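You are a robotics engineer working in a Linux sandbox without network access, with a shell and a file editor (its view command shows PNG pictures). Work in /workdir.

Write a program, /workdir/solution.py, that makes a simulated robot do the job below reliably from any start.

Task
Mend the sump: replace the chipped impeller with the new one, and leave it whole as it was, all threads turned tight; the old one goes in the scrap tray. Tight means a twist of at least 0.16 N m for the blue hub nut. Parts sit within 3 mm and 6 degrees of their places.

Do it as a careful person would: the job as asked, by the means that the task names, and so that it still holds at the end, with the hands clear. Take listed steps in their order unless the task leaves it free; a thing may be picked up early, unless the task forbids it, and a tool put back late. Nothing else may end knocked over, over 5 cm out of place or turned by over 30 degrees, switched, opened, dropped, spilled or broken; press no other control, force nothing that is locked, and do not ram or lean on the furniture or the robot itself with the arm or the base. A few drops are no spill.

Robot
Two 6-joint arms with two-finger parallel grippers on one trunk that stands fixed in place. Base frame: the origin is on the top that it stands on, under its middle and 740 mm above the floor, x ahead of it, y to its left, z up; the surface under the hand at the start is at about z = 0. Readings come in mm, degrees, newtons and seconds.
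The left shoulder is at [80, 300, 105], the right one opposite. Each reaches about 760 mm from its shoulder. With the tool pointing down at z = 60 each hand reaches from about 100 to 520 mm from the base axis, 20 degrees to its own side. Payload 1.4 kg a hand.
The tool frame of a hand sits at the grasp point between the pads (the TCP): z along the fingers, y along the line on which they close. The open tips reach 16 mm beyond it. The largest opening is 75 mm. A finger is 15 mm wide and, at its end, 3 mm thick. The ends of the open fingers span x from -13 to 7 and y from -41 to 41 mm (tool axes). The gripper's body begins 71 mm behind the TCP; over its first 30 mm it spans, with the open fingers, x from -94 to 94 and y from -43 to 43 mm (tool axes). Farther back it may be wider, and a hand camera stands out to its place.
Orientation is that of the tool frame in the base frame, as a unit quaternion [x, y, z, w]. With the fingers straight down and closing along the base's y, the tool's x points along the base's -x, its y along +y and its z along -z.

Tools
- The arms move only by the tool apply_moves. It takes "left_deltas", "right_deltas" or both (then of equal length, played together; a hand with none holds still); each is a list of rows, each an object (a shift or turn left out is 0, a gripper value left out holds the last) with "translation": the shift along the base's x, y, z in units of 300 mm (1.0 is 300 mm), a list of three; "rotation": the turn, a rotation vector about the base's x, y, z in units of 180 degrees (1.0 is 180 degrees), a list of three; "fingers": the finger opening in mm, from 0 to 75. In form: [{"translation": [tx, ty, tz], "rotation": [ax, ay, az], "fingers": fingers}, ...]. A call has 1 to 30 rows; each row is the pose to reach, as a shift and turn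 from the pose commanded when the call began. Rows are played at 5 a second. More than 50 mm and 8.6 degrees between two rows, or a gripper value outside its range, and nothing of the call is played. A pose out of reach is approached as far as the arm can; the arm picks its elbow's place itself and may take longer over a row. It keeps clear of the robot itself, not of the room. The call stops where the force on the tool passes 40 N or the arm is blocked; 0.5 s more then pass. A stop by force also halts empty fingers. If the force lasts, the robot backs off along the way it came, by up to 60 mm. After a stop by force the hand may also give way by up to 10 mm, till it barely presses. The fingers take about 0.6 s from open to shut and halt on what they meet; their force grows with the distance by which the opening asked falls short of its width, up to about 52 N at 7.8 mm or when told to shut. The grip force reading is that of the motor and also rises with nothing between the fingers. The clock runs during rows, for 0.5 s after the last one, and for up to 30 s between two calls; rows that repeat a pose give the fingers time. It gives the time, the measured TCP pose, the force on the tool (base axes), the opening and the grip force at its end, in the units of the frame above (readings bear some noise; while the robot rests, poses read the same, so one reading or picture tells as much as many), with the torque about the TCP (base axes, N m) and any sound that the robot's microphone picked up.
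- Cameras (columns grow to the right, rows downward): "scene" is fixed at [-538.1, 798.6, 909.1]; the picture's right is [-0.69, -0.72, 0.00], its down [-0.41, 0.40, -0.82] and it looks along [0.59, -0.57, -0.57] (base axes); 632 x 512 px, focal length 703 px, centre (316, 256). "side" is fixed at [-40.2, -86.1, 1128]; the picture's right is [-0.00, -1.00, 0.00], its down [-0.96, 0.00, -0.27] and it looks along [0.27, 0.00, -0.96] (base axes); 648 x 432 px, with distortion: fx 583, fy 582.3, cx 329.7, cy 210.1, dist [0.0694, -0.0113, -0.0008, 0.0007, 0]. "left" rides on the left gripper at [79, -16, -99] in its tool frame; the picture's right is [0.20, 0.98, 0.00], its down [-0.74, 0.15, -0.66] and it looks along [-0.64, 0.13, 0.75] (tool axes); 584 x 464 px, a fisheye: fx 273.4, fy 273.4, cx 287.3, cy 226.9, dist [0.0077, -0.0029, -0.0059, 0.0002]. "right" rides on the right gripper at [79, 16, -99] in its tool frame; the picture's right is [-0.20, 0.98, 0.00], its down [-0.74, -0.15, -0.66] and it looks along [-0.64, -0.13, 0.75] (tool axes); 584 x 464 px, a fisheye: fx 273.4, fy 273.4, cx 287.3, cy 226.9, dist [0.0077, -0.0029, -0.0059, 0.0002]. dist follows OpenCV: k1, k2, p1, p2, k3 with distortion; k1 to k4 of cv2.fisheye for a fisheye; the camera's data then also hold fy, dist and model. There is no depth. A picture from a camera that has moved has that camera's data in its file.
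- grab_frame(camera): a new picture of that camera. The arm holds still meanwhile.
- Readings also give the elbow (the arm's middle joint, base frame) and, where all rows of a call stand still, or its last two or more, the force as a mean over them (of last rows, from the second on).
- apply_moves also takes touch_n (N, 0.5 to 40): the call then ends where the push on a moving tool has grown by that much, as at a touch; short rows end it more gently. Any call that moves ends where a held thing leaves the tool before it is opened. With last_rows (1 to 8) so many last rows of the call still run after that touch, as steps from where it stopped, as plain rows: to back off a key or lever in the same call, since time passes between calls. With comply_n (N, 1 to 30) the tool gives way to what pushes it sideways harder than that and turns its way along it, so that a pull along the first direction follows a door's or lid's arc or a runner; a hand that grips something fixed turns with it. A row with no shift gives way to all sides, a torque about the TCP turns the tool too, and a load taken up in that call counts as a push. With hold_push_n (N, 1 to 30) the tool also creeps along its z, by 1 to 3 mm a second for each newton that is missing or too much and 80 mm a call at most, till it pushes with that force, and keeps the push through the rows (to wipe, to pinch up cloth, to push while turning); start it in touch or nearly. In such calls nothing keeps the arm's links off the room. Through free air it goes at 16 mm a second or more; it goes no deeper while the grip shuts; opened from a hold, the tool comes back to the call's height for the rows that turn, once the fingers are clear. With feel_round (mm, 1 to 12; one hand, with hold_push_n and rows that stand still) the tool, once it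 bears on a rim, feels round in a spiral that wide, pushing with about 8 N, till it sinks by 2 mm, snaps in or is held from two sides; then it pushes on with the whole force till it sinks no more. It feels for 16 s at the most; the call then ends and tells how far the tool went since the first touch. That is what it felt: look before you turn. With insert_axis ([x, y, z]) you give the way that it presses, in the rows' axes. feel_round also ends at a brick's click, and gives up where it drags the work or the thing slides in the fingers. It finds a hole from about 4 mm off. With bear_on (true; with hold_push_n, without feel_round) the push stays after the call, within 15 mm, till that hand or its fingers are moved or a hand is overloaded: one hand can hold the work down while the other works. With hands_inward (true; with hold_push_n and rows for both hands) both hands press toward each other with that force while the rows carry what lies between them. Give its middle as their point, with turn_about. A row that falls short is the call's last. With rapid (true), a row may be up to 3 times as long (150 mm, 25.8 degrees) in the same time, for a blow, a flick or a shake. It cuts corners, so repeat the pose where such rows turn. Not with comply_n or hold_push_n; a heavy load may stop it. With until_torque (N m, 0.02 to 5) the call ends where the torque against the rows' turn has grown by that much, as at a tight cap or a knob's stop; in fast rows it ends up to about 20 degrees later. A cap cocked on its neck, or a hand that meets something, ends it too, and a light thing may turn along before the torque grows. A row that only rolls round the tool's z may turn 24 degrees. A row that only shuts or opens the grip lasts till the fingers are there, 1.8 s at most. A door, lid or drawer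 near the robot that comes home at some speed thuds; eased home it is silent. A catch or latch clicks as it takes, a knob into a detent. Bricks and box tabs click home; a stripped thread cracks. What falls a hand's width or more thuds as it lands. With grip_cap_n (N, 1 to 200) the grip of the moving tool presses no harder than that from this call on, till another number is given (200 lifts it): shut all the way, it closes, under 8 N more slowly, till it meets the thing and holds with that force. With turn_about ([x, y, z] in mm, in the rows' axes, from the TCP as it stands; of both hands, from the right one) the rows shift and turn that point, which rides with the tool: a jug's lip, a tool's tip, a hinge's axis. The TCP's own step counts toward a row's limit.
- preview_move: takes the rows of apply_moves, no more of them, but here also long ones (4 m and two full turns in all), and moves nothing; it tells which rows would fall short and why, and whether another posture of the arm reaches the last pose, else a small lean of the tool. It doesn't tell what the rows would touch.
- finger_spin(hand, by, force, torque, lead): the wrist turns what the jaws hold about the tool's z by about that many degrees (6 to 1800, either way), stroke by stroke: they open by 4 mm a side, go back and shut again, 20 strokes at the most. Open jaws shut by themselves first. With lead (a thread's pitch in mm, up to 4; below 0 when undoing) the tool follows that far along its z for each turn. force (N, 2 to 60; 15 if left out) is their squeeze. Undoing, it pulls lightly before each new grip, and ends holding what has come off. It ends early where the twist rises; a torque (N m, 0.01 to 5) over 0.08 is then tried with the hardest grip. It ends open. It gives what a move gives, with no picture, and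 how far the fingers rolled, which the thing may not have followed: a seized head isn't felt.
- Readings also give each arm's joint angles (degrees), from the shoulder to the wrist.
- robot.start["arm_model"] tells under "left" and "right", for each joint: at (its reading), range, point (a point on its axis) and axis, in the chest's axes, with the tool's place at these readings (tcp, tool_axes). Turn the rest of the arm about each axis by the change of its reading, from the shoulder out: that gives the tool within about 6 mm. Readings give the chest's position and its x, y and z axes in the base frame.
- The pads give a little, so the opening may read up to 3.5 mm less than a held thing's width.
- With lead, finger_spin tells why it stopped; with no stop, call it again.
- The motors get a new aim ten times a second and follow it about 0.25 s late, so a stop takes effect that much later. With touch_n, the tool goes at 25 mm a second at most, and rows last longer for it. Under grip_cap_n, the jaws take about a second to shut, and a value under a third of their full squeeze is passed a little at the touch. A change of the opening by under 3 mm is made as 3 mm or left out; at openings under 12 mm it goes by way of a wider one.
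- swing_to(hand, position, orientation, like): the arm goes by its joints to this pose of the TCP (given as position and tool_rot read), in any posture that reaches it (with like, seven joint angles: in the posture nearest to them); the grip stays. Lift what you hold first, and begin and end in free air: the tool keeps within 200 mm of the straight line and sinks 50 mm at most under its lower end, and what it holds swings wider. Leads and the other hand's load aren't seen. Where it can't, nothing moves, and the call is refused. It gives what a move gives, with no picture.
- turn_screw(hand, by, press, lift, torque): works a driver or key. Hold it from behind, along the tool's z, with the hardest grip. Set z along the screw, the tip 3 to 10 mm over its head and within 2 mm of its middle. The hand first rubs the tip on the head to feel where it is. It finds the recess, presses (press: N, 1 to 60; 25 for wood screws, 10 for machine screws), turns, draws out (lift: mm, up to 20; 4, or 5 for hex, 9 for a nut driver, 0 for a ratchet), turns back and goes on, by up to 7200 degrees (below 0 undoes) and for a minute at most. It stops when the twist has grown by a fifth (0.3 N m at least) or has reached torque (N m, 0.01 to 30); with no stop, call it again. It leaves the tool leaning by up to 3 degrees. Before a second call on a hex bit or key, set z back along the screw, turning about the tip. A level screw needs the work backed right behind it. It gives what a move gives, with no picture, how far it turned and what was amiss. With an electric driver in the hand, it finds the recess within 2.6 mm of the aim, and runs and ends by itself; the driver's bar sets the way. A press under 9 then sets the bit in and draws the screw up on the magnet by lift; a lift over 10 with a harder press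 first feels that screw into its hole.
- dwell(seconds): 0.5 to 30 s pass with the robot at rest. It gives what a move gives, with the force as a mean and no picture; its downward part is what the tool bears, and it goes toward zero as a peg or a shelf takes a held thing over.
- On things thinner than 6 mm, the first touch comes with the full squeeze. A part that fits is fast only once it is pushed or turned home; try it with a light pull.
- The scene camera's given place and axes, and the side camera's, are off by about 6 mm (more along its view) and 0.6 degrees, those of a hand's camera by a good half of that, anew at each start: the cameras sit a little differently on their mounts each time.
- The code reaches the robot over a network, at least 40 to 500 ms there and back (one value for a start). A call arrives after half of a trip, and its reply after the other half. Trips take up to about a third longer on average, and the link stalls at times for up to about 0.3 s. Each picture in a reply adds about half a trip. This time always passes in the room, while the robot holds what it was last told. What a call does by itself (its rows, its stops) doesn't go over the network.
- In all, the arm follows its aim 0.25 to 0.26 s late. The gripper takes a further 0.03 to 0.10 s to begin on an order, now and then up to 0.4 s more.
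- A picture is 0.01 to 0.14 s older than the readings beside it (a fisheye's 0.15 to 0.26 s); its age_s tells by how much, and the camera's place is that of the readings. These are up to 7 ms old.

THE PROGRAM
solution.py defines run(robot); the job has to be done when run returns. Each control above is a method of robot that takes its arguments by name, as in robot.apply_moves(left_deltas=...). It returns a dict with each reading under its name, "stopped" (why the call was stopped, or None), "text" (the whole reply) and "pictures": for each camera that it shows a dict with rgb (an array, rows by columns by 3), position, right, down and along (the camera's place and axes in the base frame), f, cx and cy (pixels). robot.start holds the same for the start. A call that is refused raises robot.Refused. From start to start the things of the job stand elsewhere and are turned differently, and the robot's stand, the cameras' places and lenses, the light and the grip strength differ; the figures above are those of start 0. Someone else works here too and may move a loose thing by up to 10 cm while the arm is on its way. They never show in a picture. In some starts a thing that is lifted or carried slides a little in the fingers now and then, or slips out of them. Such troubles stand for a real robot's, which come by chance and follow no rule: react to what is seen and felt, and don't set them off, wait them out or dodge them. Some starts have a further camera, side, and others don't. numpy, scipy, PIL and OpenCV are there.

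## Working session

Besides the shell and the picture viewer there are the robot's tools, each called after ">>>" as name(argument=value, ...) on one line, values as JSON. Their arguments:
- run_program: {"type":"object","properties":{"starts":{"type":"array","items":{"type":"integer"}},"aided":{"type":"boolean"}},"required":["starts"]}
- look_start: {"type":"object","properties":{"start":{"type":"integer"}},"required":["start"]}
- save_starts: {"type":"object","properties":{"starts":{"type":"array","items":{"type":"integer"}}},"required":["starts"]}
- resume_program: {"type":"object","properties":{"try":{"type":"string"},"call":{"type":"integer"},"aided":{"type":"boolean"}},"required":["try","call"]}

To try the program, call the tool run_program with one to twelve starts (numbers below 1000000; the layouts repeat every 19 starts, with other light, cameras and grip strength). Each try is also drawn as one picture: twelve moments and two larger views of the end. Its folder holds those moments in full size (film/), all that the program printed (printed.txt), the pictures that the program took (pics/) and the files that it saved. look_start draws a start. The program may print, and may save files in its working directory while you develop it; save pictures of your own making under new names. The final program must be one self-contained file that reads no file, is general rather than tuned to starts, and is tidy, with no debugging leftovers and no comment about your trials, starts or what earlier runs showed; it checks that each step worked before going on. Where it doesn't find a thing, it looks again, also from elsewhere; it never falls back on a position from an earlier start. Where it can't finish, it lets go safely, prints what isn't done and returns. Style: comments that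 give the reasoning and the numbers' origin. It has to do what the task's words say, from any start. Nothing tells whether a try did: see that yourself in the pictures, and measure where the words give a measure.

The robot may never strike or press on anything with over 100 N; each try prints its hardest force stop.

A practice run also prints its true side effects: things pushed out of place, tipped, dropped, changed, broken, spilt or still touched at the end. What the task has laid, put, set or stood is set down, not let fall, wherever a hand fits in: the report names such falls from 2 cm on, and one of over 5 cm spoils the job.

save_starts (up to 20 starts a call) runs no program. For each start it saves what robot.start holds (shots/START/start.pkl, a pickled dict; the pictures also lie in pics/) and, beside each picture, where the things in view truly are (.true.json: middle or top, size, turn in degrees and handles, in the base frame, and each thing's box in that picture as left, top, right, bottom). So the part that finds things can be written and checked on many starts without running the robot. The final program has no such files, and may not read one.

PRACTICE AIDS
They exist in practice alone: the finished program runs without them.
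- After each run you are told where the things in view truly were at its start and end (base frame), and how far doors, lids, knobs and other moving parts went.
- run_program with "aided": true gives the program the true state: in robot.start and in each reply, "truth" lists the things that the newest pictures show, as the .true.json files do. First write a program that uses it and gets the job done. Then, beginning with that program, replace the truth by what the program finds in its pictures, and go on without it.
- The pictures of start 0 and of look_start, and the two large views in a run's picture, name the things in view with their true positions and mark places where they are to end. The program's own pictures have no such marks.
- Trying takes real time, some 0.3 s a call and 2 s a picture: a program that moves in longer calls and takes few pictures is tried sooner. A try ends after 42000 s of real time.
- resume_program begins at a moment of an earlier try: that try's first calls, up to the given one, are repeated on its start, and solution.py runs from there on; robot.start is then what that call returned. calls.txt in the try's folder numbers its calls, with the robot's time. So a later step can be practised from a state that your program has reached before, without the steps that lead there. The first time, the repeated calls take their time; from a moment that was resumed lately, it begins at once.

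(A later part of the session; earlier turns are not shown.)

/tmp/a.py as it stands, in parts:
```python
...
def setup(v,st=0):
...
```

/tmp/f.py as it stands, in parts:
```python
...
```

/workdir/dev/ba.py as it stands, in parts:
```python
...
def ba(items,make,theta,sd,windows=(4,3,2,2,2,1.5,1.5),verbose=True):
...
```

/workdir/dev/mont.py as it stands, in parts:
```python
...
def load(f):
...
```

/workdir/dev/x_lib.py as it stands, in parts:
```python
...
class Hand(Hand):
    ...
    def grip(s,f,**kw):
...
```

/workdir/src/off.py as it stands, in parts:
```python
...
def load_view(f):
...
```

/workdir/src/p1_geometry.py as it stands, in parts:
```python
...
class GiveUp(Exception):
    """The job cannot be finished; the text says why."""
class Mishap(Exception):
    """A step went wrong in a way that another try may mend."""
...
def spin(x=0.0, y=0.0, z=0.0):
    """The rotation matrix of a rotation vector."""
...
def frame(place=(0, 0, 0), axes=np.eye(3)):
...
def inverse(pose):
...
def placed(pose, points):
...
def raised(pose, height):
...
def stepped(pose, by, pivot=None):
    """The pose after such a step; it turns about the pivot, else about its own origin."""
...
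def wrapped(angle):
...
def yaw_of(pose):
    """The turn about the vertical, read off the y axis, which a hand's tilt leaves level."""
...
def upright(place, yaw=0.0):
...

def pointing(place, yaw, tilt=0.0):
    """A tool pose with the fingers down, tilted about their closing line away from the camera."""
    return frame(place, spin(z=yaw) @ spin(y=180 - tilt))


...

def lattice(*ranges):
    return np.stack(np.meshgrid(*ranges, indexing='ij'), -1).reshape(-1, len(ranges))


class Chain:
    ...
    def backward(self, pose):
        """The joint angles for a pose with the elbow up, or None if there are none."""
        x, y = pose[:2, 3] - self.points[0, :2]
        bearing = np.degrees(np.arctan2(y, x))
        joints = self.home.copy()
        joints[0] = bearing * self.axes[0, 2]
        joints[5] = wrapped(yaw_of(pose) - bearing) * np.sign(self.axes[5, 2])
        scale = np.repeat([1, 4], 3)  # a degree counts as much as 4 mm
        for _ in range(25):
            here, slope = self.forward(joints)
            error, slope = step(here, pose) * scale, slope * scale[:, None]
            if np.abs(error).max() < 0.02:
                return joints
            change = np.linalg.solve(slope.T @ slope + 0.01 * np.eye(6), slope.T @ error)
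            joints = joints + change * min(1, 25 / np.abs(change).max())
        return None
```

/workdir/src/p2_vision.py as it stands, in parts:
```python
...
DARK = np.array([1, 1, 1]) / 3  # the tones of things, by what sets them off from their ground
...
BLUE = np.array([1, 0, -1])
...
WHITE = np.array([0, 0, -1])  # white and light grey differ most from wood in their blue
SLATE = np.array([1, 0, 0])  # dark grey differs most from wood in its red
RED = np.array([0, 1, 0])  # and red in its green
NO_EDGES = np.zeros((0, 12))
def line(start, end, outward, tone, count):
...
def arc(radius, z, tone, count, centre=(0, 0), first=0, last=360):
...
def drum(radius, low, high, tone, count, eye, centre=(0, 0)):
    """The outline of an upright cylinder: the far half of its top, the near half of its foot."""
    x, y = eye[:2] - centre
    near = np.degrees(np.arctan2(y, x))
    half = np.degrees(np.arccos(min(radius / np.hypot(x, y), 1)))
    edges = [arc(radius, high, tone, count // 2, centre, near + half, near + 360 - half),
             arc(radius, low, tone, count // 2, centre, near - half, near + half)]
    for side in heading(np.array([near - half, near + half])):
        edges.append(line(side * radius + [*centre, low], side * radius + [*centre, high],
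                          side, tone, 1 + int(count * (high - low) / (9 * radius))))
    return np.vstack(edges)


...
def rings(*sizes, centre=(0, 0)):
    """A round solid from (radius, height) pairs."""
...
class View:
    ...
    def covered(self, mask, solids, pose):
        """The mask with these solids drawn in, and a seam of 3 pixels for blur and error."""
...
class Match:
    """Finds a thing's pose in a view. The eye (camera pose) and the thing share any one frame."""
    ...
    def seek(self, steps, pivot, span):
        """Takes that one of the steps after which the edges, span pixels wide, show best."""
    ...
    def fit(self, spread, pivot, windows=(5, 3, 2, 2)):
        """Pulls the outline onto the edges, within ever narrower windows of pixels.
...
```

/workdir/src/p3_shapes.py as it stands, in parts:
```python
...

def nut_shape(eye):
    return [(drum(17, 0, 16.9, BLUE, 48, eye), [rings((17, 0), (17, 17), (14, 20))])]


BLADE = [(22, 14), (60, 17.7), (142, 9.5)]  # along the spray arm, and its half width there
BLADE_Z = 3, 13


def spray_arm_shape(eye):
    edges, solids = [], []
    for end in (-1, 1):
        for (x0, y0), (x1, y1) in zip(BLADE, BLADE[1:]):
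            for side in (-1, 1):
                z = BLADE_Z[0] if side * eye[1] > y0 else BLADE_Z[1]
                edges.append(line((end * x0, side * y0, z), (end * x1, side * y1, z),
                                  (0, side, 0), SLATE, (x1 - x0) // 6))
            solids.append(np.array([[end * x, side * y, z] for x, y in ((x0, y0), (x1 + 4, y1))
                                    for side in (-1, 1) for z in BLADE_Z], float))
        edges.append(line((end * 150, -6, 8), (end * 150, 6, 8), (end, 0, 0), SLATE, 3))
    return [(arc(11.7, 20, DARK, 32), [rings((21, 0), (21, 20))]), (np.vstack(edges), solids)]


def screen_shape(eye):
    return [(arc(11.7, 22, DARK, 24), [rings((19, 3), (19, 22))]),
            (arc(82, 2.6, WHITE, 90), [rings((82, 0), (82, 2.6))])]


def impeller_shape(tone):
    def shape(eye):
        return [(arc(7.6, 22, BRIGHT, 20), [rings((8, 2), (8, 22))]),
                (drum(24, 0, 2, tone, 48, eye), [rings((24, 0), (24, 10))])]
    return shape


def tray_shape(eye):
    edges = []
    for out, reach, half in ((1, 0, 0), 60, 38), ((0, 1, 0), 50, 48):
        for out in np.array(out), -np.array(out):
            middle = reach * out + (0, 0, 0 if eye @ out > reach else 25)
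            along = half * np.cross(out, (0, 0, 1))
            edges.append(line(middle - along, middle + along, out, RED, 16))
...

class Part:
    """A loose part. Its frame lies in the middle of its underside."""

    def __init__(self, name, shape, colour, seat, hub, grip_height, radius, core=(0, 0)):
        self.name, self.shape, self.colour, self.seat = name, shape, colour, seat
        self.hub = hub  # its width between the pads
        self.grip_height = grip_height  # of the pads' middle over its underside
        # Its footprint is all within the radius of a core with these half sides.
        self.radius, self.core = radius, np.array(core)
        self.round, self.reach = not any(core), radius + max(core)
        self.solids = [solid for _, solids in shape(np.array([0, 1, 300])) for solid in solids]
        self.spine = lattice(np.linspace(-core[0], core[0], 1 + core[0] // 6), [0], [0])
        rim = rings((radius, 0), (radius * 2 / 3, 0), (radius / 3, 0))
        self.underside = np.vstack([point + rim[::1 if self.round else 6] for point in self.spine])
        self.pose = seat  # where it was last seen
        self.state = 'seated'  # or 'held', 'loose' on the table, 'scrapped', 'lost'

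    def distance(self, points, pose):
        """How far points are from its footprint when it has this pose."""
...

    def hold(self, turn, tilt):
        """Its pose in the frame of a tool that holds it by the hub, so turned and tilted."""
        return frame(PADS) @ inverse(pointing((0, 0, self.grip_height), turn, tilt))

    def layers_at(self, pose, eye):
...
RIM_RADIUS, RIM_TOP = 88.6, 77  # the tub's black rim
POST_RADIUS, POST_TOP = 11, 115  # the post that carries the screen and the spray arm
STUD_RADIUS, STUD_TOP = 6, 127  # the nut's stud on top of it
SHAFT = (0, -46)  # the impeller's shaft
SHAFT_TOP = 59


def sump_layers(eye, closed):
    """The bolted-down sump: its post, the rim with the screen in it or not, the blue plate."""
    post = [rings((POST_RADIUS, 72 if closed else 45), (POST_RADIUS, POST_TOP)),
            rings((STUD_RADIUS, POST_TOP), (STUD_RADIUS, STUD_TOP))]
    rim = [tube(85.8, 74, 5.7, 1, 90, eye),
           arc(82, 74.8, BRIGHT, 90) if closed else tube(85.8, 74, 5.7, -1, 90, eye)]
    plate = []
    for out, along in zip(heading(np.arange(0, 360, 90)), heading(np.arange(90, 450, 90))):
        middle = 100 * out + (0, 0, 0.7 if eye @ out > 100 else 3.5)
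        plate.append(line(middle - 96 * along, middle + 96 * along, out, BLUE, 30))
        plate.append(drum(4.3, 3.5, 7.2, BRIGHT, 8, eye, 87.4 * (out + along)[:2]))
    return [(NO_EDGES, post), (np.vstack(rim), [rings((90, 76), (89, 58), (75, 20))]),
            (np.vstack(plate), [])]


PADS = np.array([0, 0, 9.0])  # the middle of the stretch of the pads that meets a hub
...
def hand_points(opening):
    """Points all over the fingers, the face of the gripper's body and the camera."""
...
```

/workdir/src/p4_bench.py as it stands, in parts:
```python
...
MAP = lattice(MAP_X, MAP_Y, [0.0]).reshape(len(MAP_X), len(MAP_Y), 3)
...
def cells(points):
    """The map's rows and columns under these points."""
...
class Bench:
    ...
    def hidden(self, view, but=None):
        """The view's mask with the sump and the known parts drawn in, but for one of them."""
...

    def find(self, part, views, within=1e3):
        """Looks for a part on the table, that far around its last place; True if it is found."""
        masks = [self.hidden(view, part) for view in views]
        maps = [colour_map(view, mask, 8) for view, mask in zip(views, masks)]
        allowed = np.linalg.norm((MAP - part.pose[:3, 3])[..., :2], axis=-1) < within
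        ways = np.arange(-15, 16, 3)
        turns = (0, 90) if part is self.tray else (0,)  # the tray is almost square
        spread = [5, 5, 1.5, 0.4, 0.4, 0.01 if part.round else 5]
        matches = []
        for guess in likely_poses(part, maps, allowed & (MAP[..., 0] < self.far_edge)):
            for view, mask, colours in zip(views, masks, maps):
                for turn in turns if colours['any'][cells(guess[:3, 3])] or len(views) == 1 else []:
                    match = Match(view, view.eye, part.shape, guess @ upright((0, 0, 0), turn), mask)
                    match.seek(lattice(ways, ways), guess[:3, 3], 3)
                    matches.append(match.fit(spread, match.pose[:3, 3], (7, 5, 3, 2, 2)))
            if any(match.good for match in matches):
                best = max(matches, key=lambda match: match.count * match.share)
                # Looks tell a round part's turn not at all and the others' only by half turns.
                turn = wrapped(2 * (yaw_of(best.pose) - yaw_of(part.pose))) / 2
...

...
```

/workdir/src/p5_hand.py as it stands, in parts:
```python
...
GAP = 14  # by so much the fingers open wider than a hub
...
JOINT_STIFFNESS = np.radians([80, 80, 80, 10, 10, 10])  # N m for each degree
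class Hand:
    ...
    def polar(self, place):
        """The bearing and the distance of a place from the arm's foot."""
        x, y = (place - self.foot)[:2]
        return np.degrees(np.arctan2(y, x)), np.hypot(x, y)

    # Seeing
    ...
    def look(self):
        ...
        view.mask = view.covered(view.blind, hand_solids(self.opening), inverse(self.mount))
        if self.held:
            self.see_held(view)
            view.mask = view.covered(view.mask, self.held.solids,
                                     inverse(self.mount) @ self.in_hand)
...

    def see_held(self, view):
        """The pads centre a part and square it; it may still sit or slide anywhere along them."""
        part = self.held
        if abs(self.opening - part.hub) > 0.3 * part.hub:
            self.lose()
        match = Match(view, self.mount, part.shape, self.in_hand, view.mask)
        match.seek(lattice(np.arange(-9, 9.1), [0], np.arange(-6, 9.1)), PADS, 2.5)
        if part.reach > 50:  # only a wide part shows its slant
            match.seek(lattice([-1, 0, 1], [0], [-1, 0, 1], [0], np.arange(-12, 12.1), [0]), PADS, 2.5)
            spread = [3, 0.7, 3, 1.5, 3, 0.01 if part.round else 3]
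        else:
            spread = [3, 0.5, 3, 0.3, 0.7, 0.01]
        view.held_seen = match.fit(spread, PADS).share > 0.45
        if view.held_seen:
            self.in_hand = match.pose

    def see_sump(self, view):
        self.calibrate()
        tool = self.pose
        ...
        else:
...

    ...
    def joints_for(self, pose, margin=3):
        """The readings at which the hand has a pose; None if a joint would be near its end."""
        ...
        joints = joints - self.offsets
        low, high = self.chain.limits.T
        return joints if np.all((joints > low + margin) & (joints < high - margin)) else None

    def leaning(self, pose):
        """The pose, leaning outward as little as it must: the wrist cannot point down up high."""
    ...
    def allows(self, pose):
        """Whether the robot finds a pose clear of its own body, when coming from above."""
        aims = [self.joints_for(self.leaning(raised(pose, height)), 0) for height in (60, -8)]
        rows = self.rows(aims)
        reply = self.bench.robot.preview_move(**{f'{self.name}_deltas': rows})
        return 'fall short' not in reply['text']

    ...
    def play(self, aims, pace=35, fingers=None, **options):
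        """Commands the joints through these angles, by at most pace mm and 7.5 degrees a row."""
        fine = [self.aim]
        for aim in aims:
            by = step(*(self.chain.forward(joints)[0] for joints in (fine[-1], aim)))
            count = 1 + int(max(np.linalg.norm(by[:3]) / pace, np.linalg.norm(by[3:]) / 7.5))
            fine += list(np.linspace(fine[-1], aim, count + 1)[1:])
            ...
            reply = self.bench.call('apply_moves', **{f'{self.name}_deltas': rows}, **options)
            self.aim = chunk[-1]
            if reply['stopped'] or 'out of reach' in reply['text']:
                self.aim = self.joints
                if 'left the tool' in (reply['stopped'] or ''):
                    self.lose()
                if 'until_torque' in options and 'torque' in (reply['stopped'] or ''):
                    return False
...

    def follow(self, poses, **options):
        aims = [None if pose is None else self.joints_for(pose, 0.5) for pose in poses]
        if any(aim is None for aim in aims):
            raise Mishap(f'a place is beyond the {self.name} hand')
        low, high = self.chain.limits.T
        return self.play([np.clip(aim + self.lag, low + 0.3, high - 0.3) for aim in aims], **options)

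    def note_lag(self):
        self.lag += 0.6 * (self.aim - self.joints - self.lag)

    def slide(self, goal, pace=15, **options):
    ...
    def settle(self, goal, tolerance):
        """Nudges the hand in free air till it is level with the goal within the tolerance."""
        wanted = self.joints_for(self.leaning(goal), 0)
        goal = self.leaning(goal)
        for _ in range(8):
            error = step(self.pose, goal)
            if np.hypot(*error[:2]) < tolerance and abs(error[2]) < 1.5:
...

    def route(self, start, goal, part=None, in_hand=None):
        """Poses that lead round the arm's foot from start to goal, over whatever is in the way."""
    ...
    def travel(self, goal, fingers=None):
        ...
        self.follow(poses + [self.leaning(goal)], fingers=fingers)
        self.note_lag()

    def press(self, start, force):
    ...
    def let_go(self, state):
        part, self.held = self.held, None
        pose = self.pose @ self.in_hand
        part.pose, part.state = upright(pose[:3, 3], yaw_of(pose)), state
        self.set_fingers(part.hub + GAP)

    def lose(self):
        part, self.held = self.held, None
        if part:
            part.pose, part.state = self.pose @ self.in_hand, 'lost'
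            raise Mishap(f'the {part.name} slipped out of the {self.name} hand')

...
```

```bash
cd /workdir/src; cat /tmp/f.py > /tmp/g.py; cat >> /tmp/g.py <<'E'
items=[]
for st,S in ((0,(283,60,0)),(3,(333,60,0)),(10,(233,-90,0)),(13,(333,110,0))):
    fs=sorted(glob.glob(f'/workdir/runs/024_start{st}/look_*.pkl'))
    tr=None
    for f in fs:
        for t in pickle.load(open(f,'rb'))['truth'] or []:
            if t['name']=='scrap tray' and 'centre' in t and tr is None: tr=t
    for f in fs:
        v=load_view(f); b,h=setup(v)
        if not v.sighted or h: continue
        m=Match(v,v.eye,b.shape,np.eye(4),v.mask).fit([5,5,5,1,1,1],v.eye[:3,3],(5,3,2,2,2)); v.eye=inverse(m.pose)@v.eye
        P=upright(np.array(tr['centre'])-S-(0,0,13),tr['yaw'])
        if np.linalg.norm((v.eye-P)[:2,3])>260 or m.count<120: continue
        items.append(dict(name=f[14:],view=v,eye=v.eye,pose=P,mask=b.hidden(v,b.tray),spread=[1.5,1.5,1,.3,.3,1],pivot=P[:3,3]))
def make(t):
    def shape(eye):
        edges=[]
        for out,reach,half in ((1,0,0),60,38),((0,1,0),50,48):
            for out in np.array(out),-np.array(out):
                middle=(reach+t['b'])*out+(0,0,t['lo']) if eye@out>reach else (reach+t['t'])*out+(0,0,t['hi'])
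                along=half*np.cross(out,(0,0,1))
                edges.append(line(middle-along,middle+along,out,RED,16))
        return [(np.vstack(edges),[])]
    return shape
th=ba(items,make,dict(b=0,t=0,lo=0,hi=25),{},windows=(6,5,4,3,2,2,2))
E
python3 /tmp/g.py
```

```text
b=-1.82±0.16 t=0.02±0.14 lo=-0.71±0.75 hi=23.17±0.59
share 0.773 rms 0.178
024_start0/look_006.pkl 0.83/48 rms 0.26 [ 0.78 -0.99 -0.43  0.17  0.27 -0.07]
024_start0/look_007.pkl 0.84/54 rms 0.15 [ 0.62 -1.25  0.36 -0.09  0.13 -0.16]
024_start0/look_009.pkl 0.86/51 rms 0.20 [ 0.72 -1.19  0.14  0.14  0.11  0.11]
024_start0/look_012.pkl 0.92/46 rms 0.18 [ 1.37 -1.   -1.55 -0.23 -0.14 -0.2 ]
024_start0/look_023.pkl 0.91/58 rms 0.23 [ 0.18 -0.39  0.56  0.16 -0.15 -0.14]
024_start3/look_006.pkl 1.00/64 rms 0.28 [-0.08 -2.69  1.08 -0.13 -0.08 -0.2 ]
024_start3/look_007.pkl 0.81/52 rms 0.30 [ 0.08 -1.81  0.44 -0.42  0.22 -0.23]
024_start3/look_008.pkl 1.00/52 rms 0.24 [-2.3  -1.63  1.57 -0.41  0.41 -0.6 ]
024_start3/look_009.pkl 0.86/55 rms 0.16 [-0.35 -2.27  0.59 -0.06  0.14 -0.22]
024_start3/look_012.pkl 0.00/None rms 0.00 [0. 0. 0. 0. 0. 0.]
024_start10/look_006.pkl 1.00/35 rms 0.13 [ 1.75 -0.99 -2.83  0.03  0.14 -0.2 ]
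024_start10/look_007.pkl 0.96/22 rms 0.06 [-0.25  0.74  0.09 -0.03 -0.03 -0.39]
024_start10/look_009.pkl 0.95/61 rms 0.28 [-0.43 -0.08  0.44 -0.11 -0.07 -0.17]
024_start10/look_012.pkl 0.00/None rms 0.00 [0. 0. 0. 0. 0. 0.]
024_start10/look_016.pkl 0.00/None rms 0.00 [0. 0. 0. 0. 0. 0.]
024_start13/look_006.pkl 0.96/54 rms 0.15 [ 0.07 -1.11 -0.51  0.25 -0.03 -0.37]
024_start13/look_009.pkl 1.00/56 rms 0.24 [-0.95 -1.36  0.18 -0.11 -0.05 -0.28]
024_start13/look_012.pkl 1.00/8 rms 0.33 [ 1.57  2.91 -0.42 -0.02  0.03  0.77]
```

```bash
cd /workdir/src; python3 - <<'E'
p='p1_geometry.py'; s=open(p).read()
s=s.replace('''def lattice(''','''def bearing_of(vector):
    return np.degrees(np.arctan2(vector[1], vector[0]))


def lattice(''')
s=s.replace('''        x, y = pose[:2, 3] - self.points[0, :2]
        bearing = np.degrees(np.arctan2(y, x))
''','''        bearing = bearing_of(pose[:3, 3] - self.points[0])
''')
open(p,'w').write(s)

p='p2_vision.py'; s=open(p).read()
s=s.replace('''    x, y = eye[:2] - centre
    near = np.degrees(np.arctan2(y, x))
    half = np.degrees(np.arccos(min(radius / np.hypot(x, y), 1)))
''','''    near = bearing_of(eye[:2] - centre)
    half = np.degrees(np.arccos(radius / max(np.hypot(*(eye[:2] - centre)), radius)))
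''')
open(p,'w').write(s)

p='p3_shapes.py'; s=open(p).read()
a=s.index('def nut_shape'); b=s.index('class Part')
s=s[:a]+'''def nut_shape(eye):
    return [(drum(17.1, 0, 16.1, BLUE, 48, eye), [rings((17, 0), (17, 17), (14, 20))])]


BLADE = [(24, 15.3), (61, 18.5), (142, 10.1)]  # along the spray arm, and its half width there
BLADE_Z = 1.7, 12.7
NOZZLES = np.array([[40.5, 5], [66.5, -6], [92.6, 5]])


def spray_arm_shape(eye):
    edges, solids = [], []
    for end in (-1, 1):
        for (x0, y0), (x1, y1) in zip(BLADE, BLADE[1:]):
            for side in (-1, 1):
                z = BLADE_Z[0] if side * eye[1] > y0 else BLADE_Z[1]
                edges.append(line((end * x0, side * y0, z), (end * x1, side * y1, z),
                                  (0, side, 0), SLATE, (x1 - x0) // 6))
            solids.append(np.array([[end * x, side * y, z] for x, y in ((x0 - 6, y0), (x1 + 8, y1))
                                    for side in (-1, 1) for z in BLADE_Z], float))
        edges.append(line((end * 150, -5, BLADE_Z[1]), (end * 150, 5, BLADE_Z[1]),
                          (end, 0, 0), SLATE, 4))
        # The nozzles' bores show against any ground, but only from near and from above.
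        edges += [arc(1.15, 16.3, DARK, 8, nozzle) for nozzle in end * NOZZLES
                  if eye[2] < 200 and np.hypot(*(eye[:2] - nozzle)) < 0.6 * eye[2]]
    far = bearing_of(eye) + 180  # the far wall of the hub's hole lies in shade
    hole = arc(11.7, 18.8, DARK, 10, first=far - 70, last=far + 70)
    return [(hole, [rings((21, 0), (21, 20))]), (np.vstack(edges), solids)]


def screen_shape(eye):
    return [(arc(11.6, 21.5, DARK, 16), [rings((19, 3), (19, 22))]),
            (arc(82, 2.8, WHITE, 90), [rings((82, 0), (82, 2.8))])]


def impeller_shape(tone):
    def shape(eye):
        return [(arc(7.9, 20, tone, 16), [rings((8, 2), (8, 21))]),
                (drum(24.3, 0, 0.8, tone, 48, eye), [rings((24, 0), (24, 10))])]
    return shape


def tray_shape(eye):
    edges = []
    for out, reach, half in ((1, 0, 0), 60, 38), ((0, 1, 0), 50, 48):
        for out in np.array(out), -np.array(out):
            # Of a wall that is seen from outside the foot shows, of the others the top.
            middle = (reach - 1.5) * out if eye @ out > reach else reach * out + (0, 0, 23.5)
            along = half * np.cross(out, (0, 0, 1))
            edges.append(line(middle - along, middle + along, out, RED, 16))
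    return [(np.vstack(edges), [lattice([-60, 60], [-50, 50], [0, 25])])]


'''+s[b:]
s=s.replace('''        self.state = 'seated'  # or 'held', 'loose' on the table, 'scrapped', 'lost'
''','''        self.state = 'seated'  # or 'held', 'loose', 'scrapped', 'lost'

    @property
    def aboard(self):
        """Whether it lies on or in the sump, in its seat or not."""
        return self.state in ('seated', 'loose') and on_sump(self.pose)
''')
s=s.replace('''    def hold(self, turn, tilt):
        """Its pose in the frame of a tool that holds it by the hub, so turned and tilted."""
        return frame(PADS) @ inverse(pointing((0, 0, self.grip_height), turn, tilt))
''','''    def grip(self, tilt):
        """Its pose in the frame of a tool that holds it by the hub, with this tilt."""
        return frame(PADS) @ inverse(pointing((0, 0, self.grip_height), 0, tilt))
''')
s=s.replace('''def sump_layers(''','''def on_sump(pose):
    return pose[2, 3] > 30 and np.hypot(*pose[:2, 3]) < RIM_RADIUS


def post_solids(foot):
    return [rings((POST_RADIUS, min(foot, POST_TOP)), (POST_RADIUS, POST_TOP)),
            rings((STUD_RADIUS, POST_TOP), (STUD_RADIUS, STUD_TOP))]


def sump_layers(''')
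s=s.replace('''    post = [rings((POST_RADIUS, 72 if closed else 45), (POST_RADIUS, POST_TOP)),
            rings((STUD_RADIUS, POST_TOP), (STUD_RADIUS, STUD_TOP))]
''','')
s=s.replace('''    return [(NO_EDGES, post), (np.vstack(rim), [rings((90, 76), (89, 58), (75, 20))]),
            (np.vstack(plate), [])]''','''    return [(NO_EDGES, post_solids(72 if closed else 45)),
            (np.vstack(rim), [rings((90, 76), (89, 58), (75, 20))]), (np.vstack(plate), [])]''')
s=s.replace("SHAFT_TOP = 59\n","")
open(p,'w').write(s)

p='p1_geometry.py'; s=open(p).read()
s=s.replace('''def pointing(''','''def turned(pose, angle):
    """The pose after a turn about its own z axis."""
    return pose @ upright((0, 0, 0), angle)


def pointing(''')
open(p,'w').write(s)

p='p4_bench.py'; s=open(p).read()
s=s.replace('''    def find(self, part''','''    def inspect(self, part, view):
        """Fits a part that lies on or in the sump, near its last pose; None if it is not there."""
        if part is self.nut:
            above = []
        else:
            above = post_solids(part.pose[2, 3] + 20)
            above += [placed(other.pose, solid) for other in self.stack for solid in other.solids
                      if other.aboard and other.pose[2, 3] > part.pose[2, 3]]
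        mask, pivot = view.covered(view.mask, above, inverse(view.eye)), part.pose[:3, 3]
        slant = 2 if part.reach > 50 else 0.3  # only a wide part shows its slant
        matches = []
        for turn in [0] if part.round else range(-90, 90, 6):  # the spray arm spins freely
            match = Match(view, view.eye, part.shape, turned(part.pose, turn), mask)
            match.seek(lattice([0], [0], np.arange(-4, 13), [0], [0],
                               [0] if part.round else np.arange(-3, 3.1, 0.5)), pivot, 2)
            matches.append(match.fit([1, 1, 3, slant, slant, 0.01 if part.round else 3], pivot))
        best = max(matches, key=lambda match: match.count)
        return best.pose if best.share > 0.5 and best.count >= 15 else None

    def find(self, part''')
s=s.replace("spread = [5, 5, 1.5, 0.4, 0.4,","spread = [5, 5, 2.5, 0.4, 0.4,")
s=s.replace("guess @ upright((0, 0, 0), turn), mask)","turned(guess, turn), mask)")
open(p,'w').write(s)

p='p5_hand.py'; s=open(p).read()
s=s.replace('''        x, y = (place - self.foot)[:2]
        return np.degrees(np.arctan2(y, x)), np.hypot(x, y)
''','''        return bearing_of(place - self.foot), np.hypot(*(place - self.foot)[:2])
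''')
a=s.index('    def see_held'); b=s.index('    def see_sump')
s=s[:a]+'''    def see_held(self, view):
        """The pads centre a part and square it; it may still sit or slide anywhere along them."""
        part = self.held
        wide = part.reach > 50  # only a wide part shows its slant
        spread = [3, 0.5, 3, 0.3, 3 if wide else 0.7, 0.01 if part.round else 3]
        matches = []
        for pitch in (0, -4, 4, -8, 8, -12, 12, -16, 16) if wide else (0,):
            match = Match(view, self.mount, part.shape,
                          stepped(self.in_hand, np.r_[0, 0, 0, 0, pitch, 0], PADS), view.mask)
            match.seek(lattice(np.arange(-9, 9.1), [0], np.arange(-7, 9.1), [0], [-1.3, 0, 1.3],
                               [0] if part.round else [-2, -1, 0, 1, 2]), PADS, 2)
            matches.append(match.fit(spread, PADS))
        best = max(matches, key=lambda match: match.count * match.share)
        if best.share > 0.5:
            self.in_hand = best.pose
        return best.share > 0.5

'''+s[b:]
s=s.replace('''        if self.held:
            self.see_held(view)
''','''        self.check_hold()
        if self.held:
            view.held_seen = self.see_held(view)
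''')
s=s.replace('''            self.aim = chunk[-1]
            if reply['stopped'] or 'out of reach' in reply['text']:
                self.aim = self.joints
                if 'left the tool' in (reply['stopped'] or ''):
                    self.lose()
''','''            cut_short = reply['stopped'] or 'out of reach' in reply['text']
            self.aim = self.joints if cut_short else chunk[-1]
            self.check_hold()
            if cut_short:
''')
s=s.replace('''    def lose(self):
        part, self.held = self.held, None
        if part:
            part.pose, part.state = self.pose @ self.in_hand, 'lost'
            raise''','''    def check_hold(self):
        """Fingers that have lost their part run shut."""
        part = self.held
        if part and (self.opening < 0.7 * part.hub or 'left' in (self.bench.reply['stopped'] or '')
                     .replace('left_', '')):
            part.pose, part.state, self.held = self.held_pose, 'lost', None
            raise''')
s=s.replace('''    def follow(self, poses, **options):
        aims = [None if pose is None else self.joints_for(pose, 0.5) for pose in poses]
        if any(aim is None for aim in aims):
            raise Mishap(f'a place is beyond the {self.name} hand')
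        low, high = self.chain.limits.T
        return self.play([np.clip(aim + self.lag, low + 0.3, high - 0.3) for aim in aims], **options)

    def note_lag(self):
        self.lag += 0.6 * (self.aim - self.joints - self.lag)
''','''    def aim_at(self, pose):
        joints = None if pose is None else self.joints_for(pose, 0.5)
        if joints is None:
            raise Mishap(f'a place is beyond the {self.name} hand')
        return joints

    def follow(self, poses, **options):
        return self.play([self.aim_at(pose) + self.lag for pose in poses], **options)
''')
s=s.replace('''        fine = [self.aim]
        for aim in aims:
''','''        fine = [self.aim]
        low, high = self.chain.limits.T
        for aim in np.clip(aims, low + 0.3, high - 0.3):
''')
s=s.replace('''        low, high = self.chain.limits.T
        self.play([np.clip(start + force * lever / JOINT_STIFFNESS, low + 0.3, high - 0.3)], pace=6)
''','''        self.play([start + force * lever / JOINT_STIFFNESS], pace=6)
''')
s=s.replace("        self.note_lag()\n","        self.lag += 0.6 * (self.aim - self.joints - self.lag)\n")
s=s.replace('''        wanted = self.joints_for(self.leaning(goal), 0)
        goal = self.leaning(goal)
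''','''        goal = self.leaning(goal)
        wanted = self.aim_at(goal)
''')
s=s.replace('''        aims = [self.joints_for(self.leaning(raised(pose, height)), 0) for height in (60, -8)]
        rows = self.rows(aims)
''','''        poses = [self.leaning(raised(pose, height)) for height in (60, -8)]
        if any(pose is None for pose in poses):
            return False
        rows = self.rows([self.aim_at(pose) for pose in poses])
''')
s=s.replace('''        part, self.held = self.held, None
        pose = self.pose @ self.in_hand
        part.pose, part.state = upright(pose[:3, 3], yaw_of(pose)), state
''','''        part, pose = self.held, self.held_pose
        part.pose, part.state, self.held = upright(pose[:3, 3], yaw_of(pose)), state, None
''')
open(p,'w').write(s)
E
cat > p6_plan.py <<'E'
# ---------------------------------------------------------------------------------------------
# Planning: which hand takes a part how, and where the parts wait
# ---------------------------------------------------------------------------------------------

STROKE = 120  # the nut's turn between two grips: half of what the wrist can roll
Carry = namedtuple('Carry', 'cost hand grip goal')  # grip: the part's pose in the tool's frame


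class Planner:
    def __init__(self, bench, hands):
        self.bench, self.hands = bench, hands
        self.berths = {}  # where the parts of the stack are to wait

    def lift_from(self, part, pose):
        """How far a part has to rise straight before it may move sideways."""
        if not on_sump(pose):
            return max(30 - pose[2, 3], 0)
        return max((STUD_TOP if part in self.bench.stack else RIM_TOP) + 6 - pose[2, 3], 0)

    def turns(self, hand, part, pose, grip):
        """The turns about a part's axis at which the hand can hold it so, each with its cost."""
        bench = self.bench
        # Whatever sits over a part is off while that part is handled.
        gone = bench.parts[:min(bench.parts.index(part), 3)]
        gone = [other for other in gone if other.state == 'seated'] + [part]
        gone += [bench.tray] if part is bench.old else []
        screwed = part is bench.nut and on_sump(pose) and pose[2, 3] > POST_TOP - 3
        points, lift = hand_points(part.hub + GAP), self.lift_from(part, pose)
        found = {}
        for turn in range(0, 360, 15 if part.round else 180):
            tool = turned(pose, turn) @ inverse(grip)
            roll = wrapped(yaw_of(tool) - hand.polar(tool[:3, 3])[0] - screwed * STROKE / 2)
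            room = bench.room(placed(tool, points), gone).min() if abs(roll) < 110 else 0
            stroke = [turned(pose, turn - back) @ inverse(grip)
                      for back in (np.linspace(0, STROKE, 5) if screwed else [0])]
            if room > 2 and all(hand.joints_for(raised(tool, height)) is not None
                                for height in (lift, 0) for tool in stroke):
                found[turn] = abs(roll) / 30 + max(10 - room, 0)
        return found

    def offers(self, hand, goals):
        """The goals within a hand's range, dearer the farther they are from its best reach."""
        return [(cost + abs(out - 300) / 40, goal) for cost, goal in goals
                if 120 < (out := hand.polar(goal[:3, 3])[1]) < 540]

    def carry(self, part, goals):
        """The best way to take a part to one of the goals, given as (cost, pose); or None."""
        offers = [(cost + 0.6 * tilt, goal, tilt, hand) for hand in self.hands
                  for cost, goal in self.offers(hand, goals) for tilt in range(0, 28, 3)]
        takes = functools.cache(lambda hand, tilt: self.turns(hand, part, part.pose, part.grip(tilt)))
        best = None
        for cost, goal, tilt, hand in sorted(offers, key=lambda offer: offer[0]):
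            if best and cost > best.cost - 3:
                break
            puts = takes(hand, tilt) and self.turns(hand, part, goal, part.grip(tilt))
            # The screen and the spray arm are to end turned as they were.
            strict = goal is part.seat and part.reach > 50
            pairs = [(cost + takes(hand, tilt)[first] + puts[last]
                      + strict * abs(wrapped(last - first)) / 3, first, last)
                     for first in takes(hand, tilt) for last in puts]
            for total, first, last in sorted(pairs):
                if best and total > best.cost:
                    break
                way = Carry(total, hand, turned(part.grip(tilt), -first), turned(goal, last - first))
                if hand.allows(part.pose @ inverse(way.grip)) and self.leads(part, part.pose, way):
                    best = way
        return best

    def leads(self, part, start, way):
        """Whether the hand gets from a part's pose start to the way's goal."""
        tops = [raised(pose, self.lift_from(part, pose)) @ inverse(way.grip)
                for pose in (start, way.goal)]
        return (way.hand.allows(way.goal @ inverse(way.grip))
                and way.hand.route(*tops, part, way.grip) is not None)

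    def drop_off(self, hand):
        """A place on the table for the part in a hand, just as it sits there."""
        part = hand.held
        for _, place in sorted(self.offers(hand, self.places_for(part)), key=lambda offer: offer[0]):
            turns = self.turns(hand, part, place, hand.in_hand)
            for turn in sorted(turns, key=turns.get)[:2]:
                way = Carry(0, hand, hand.in_hand, turned(place, turn))
                if self.leads(part, hand.held_pose, way):
                    return way.goal
        raise GiveUp(f'there is no room on the table for the {part.name}')

    def places_for(self, part):
        """Poses on the bare table with their costs: roomy ones near the sump are best."""
        bench = self.bench
        table = MAP[::5, ::5].reshape(-1, 3)
        room = np.min([bench.room(MAP, [other for other in bench.parts if other.aboard])]
                      + [other.distance(MAP, pose) for other, pose in self.berths.items()
                         if other is not part and other.aboard], 0)
        places = []
        for yaw in [0] if part.round else range(0, 180, 15):
            spines = table[:, None] + part.spine @ spin(z=yaw).T
            spare = room[cells(spines)].min(1) - part.radius
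            costs = np.maximum(30 - spare, 0) / 2 + np.linalg.norm(table, axis=1) / 60
            places += [(cost, upright(place, yaw))
                       for cost, place in zip(costs[spare > 6], table[spare > 6])]
        return places

    def find_berths(self):
        """Gives each part that is still on the post a place to wait, the big ones first."""
        bench = self.bench
        for order in (bench.arm, bench.screen, bench.nut), (bench.screen, bench.arm, bench.nut):
            self.berths = {}
            for part in order:
                if part.state == 'seated':
                    way = self.carry(part, self.places_for(part))
                    if way is None:
                        break
                    self.berths[part] = way.goal
            else:
                return
        raise GiveUp('there is no room on the table for the parts')


E
grep -n "stopped" /workdir/runs/024_start0/log.txt | head -3; grep -h '!!' /workdir/runs/024_*/log.txt | cut -c1-200 | sed -E 's/[0-9.]+//' | sort | uniq -c | sort -rn | head; grep -rh "left the\|leaves" /workdir/runs/*/log.txt /workdir/runs/*/printed.txt 2>/dev/null | cut -c1-250 | head -3
```

```text
    180    !!  ['head pan, tilt: [-6.6, 45.5]']
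      1    !!  ['heard: snap']
      1    !!  ['heard: pop']
go t 404.0 P [280.8 -17.1  86.5] z [-0.078  0.256 -0.964] yaw 56.1 F [-5.5, -5.4, -4.1] T [0.3, -0.04, -0.07] w 0.0 40.2 q [47.1 20.4 88.4 60.9 75.3 -5.4] stopped in row 6 (right hand): the held thing left the tool; the commanded pose is now the meas
turn t 827.5 P [294.8  41.6 131.5] z [ 0.034 -0.064 -0.997] yaw -57.1 F [-0.6, 0.2, -0.4] T [-0.07, 0.08, 0.03] w 0.0 2.9 q [48.8 22.7 74.5 77.1 88.9 -6.7] stopped in row 3 (left hand): the held thing left the tool; the commanded pose is now the meas
turn t 828.5 P [294.2  40.4 131.4] z [ 0.035 -0.066 -0.997] yaw -57.3 F [-0.3, -0.7, 0.6] T [-0.02, 0.01, 0.02] w 0.0 3.2 q [49.  22.7 74.5 77.  88.9 -6.7] stopped in row 1 (left hand): the held thing left the tool; the commanded pose is now the meas
```

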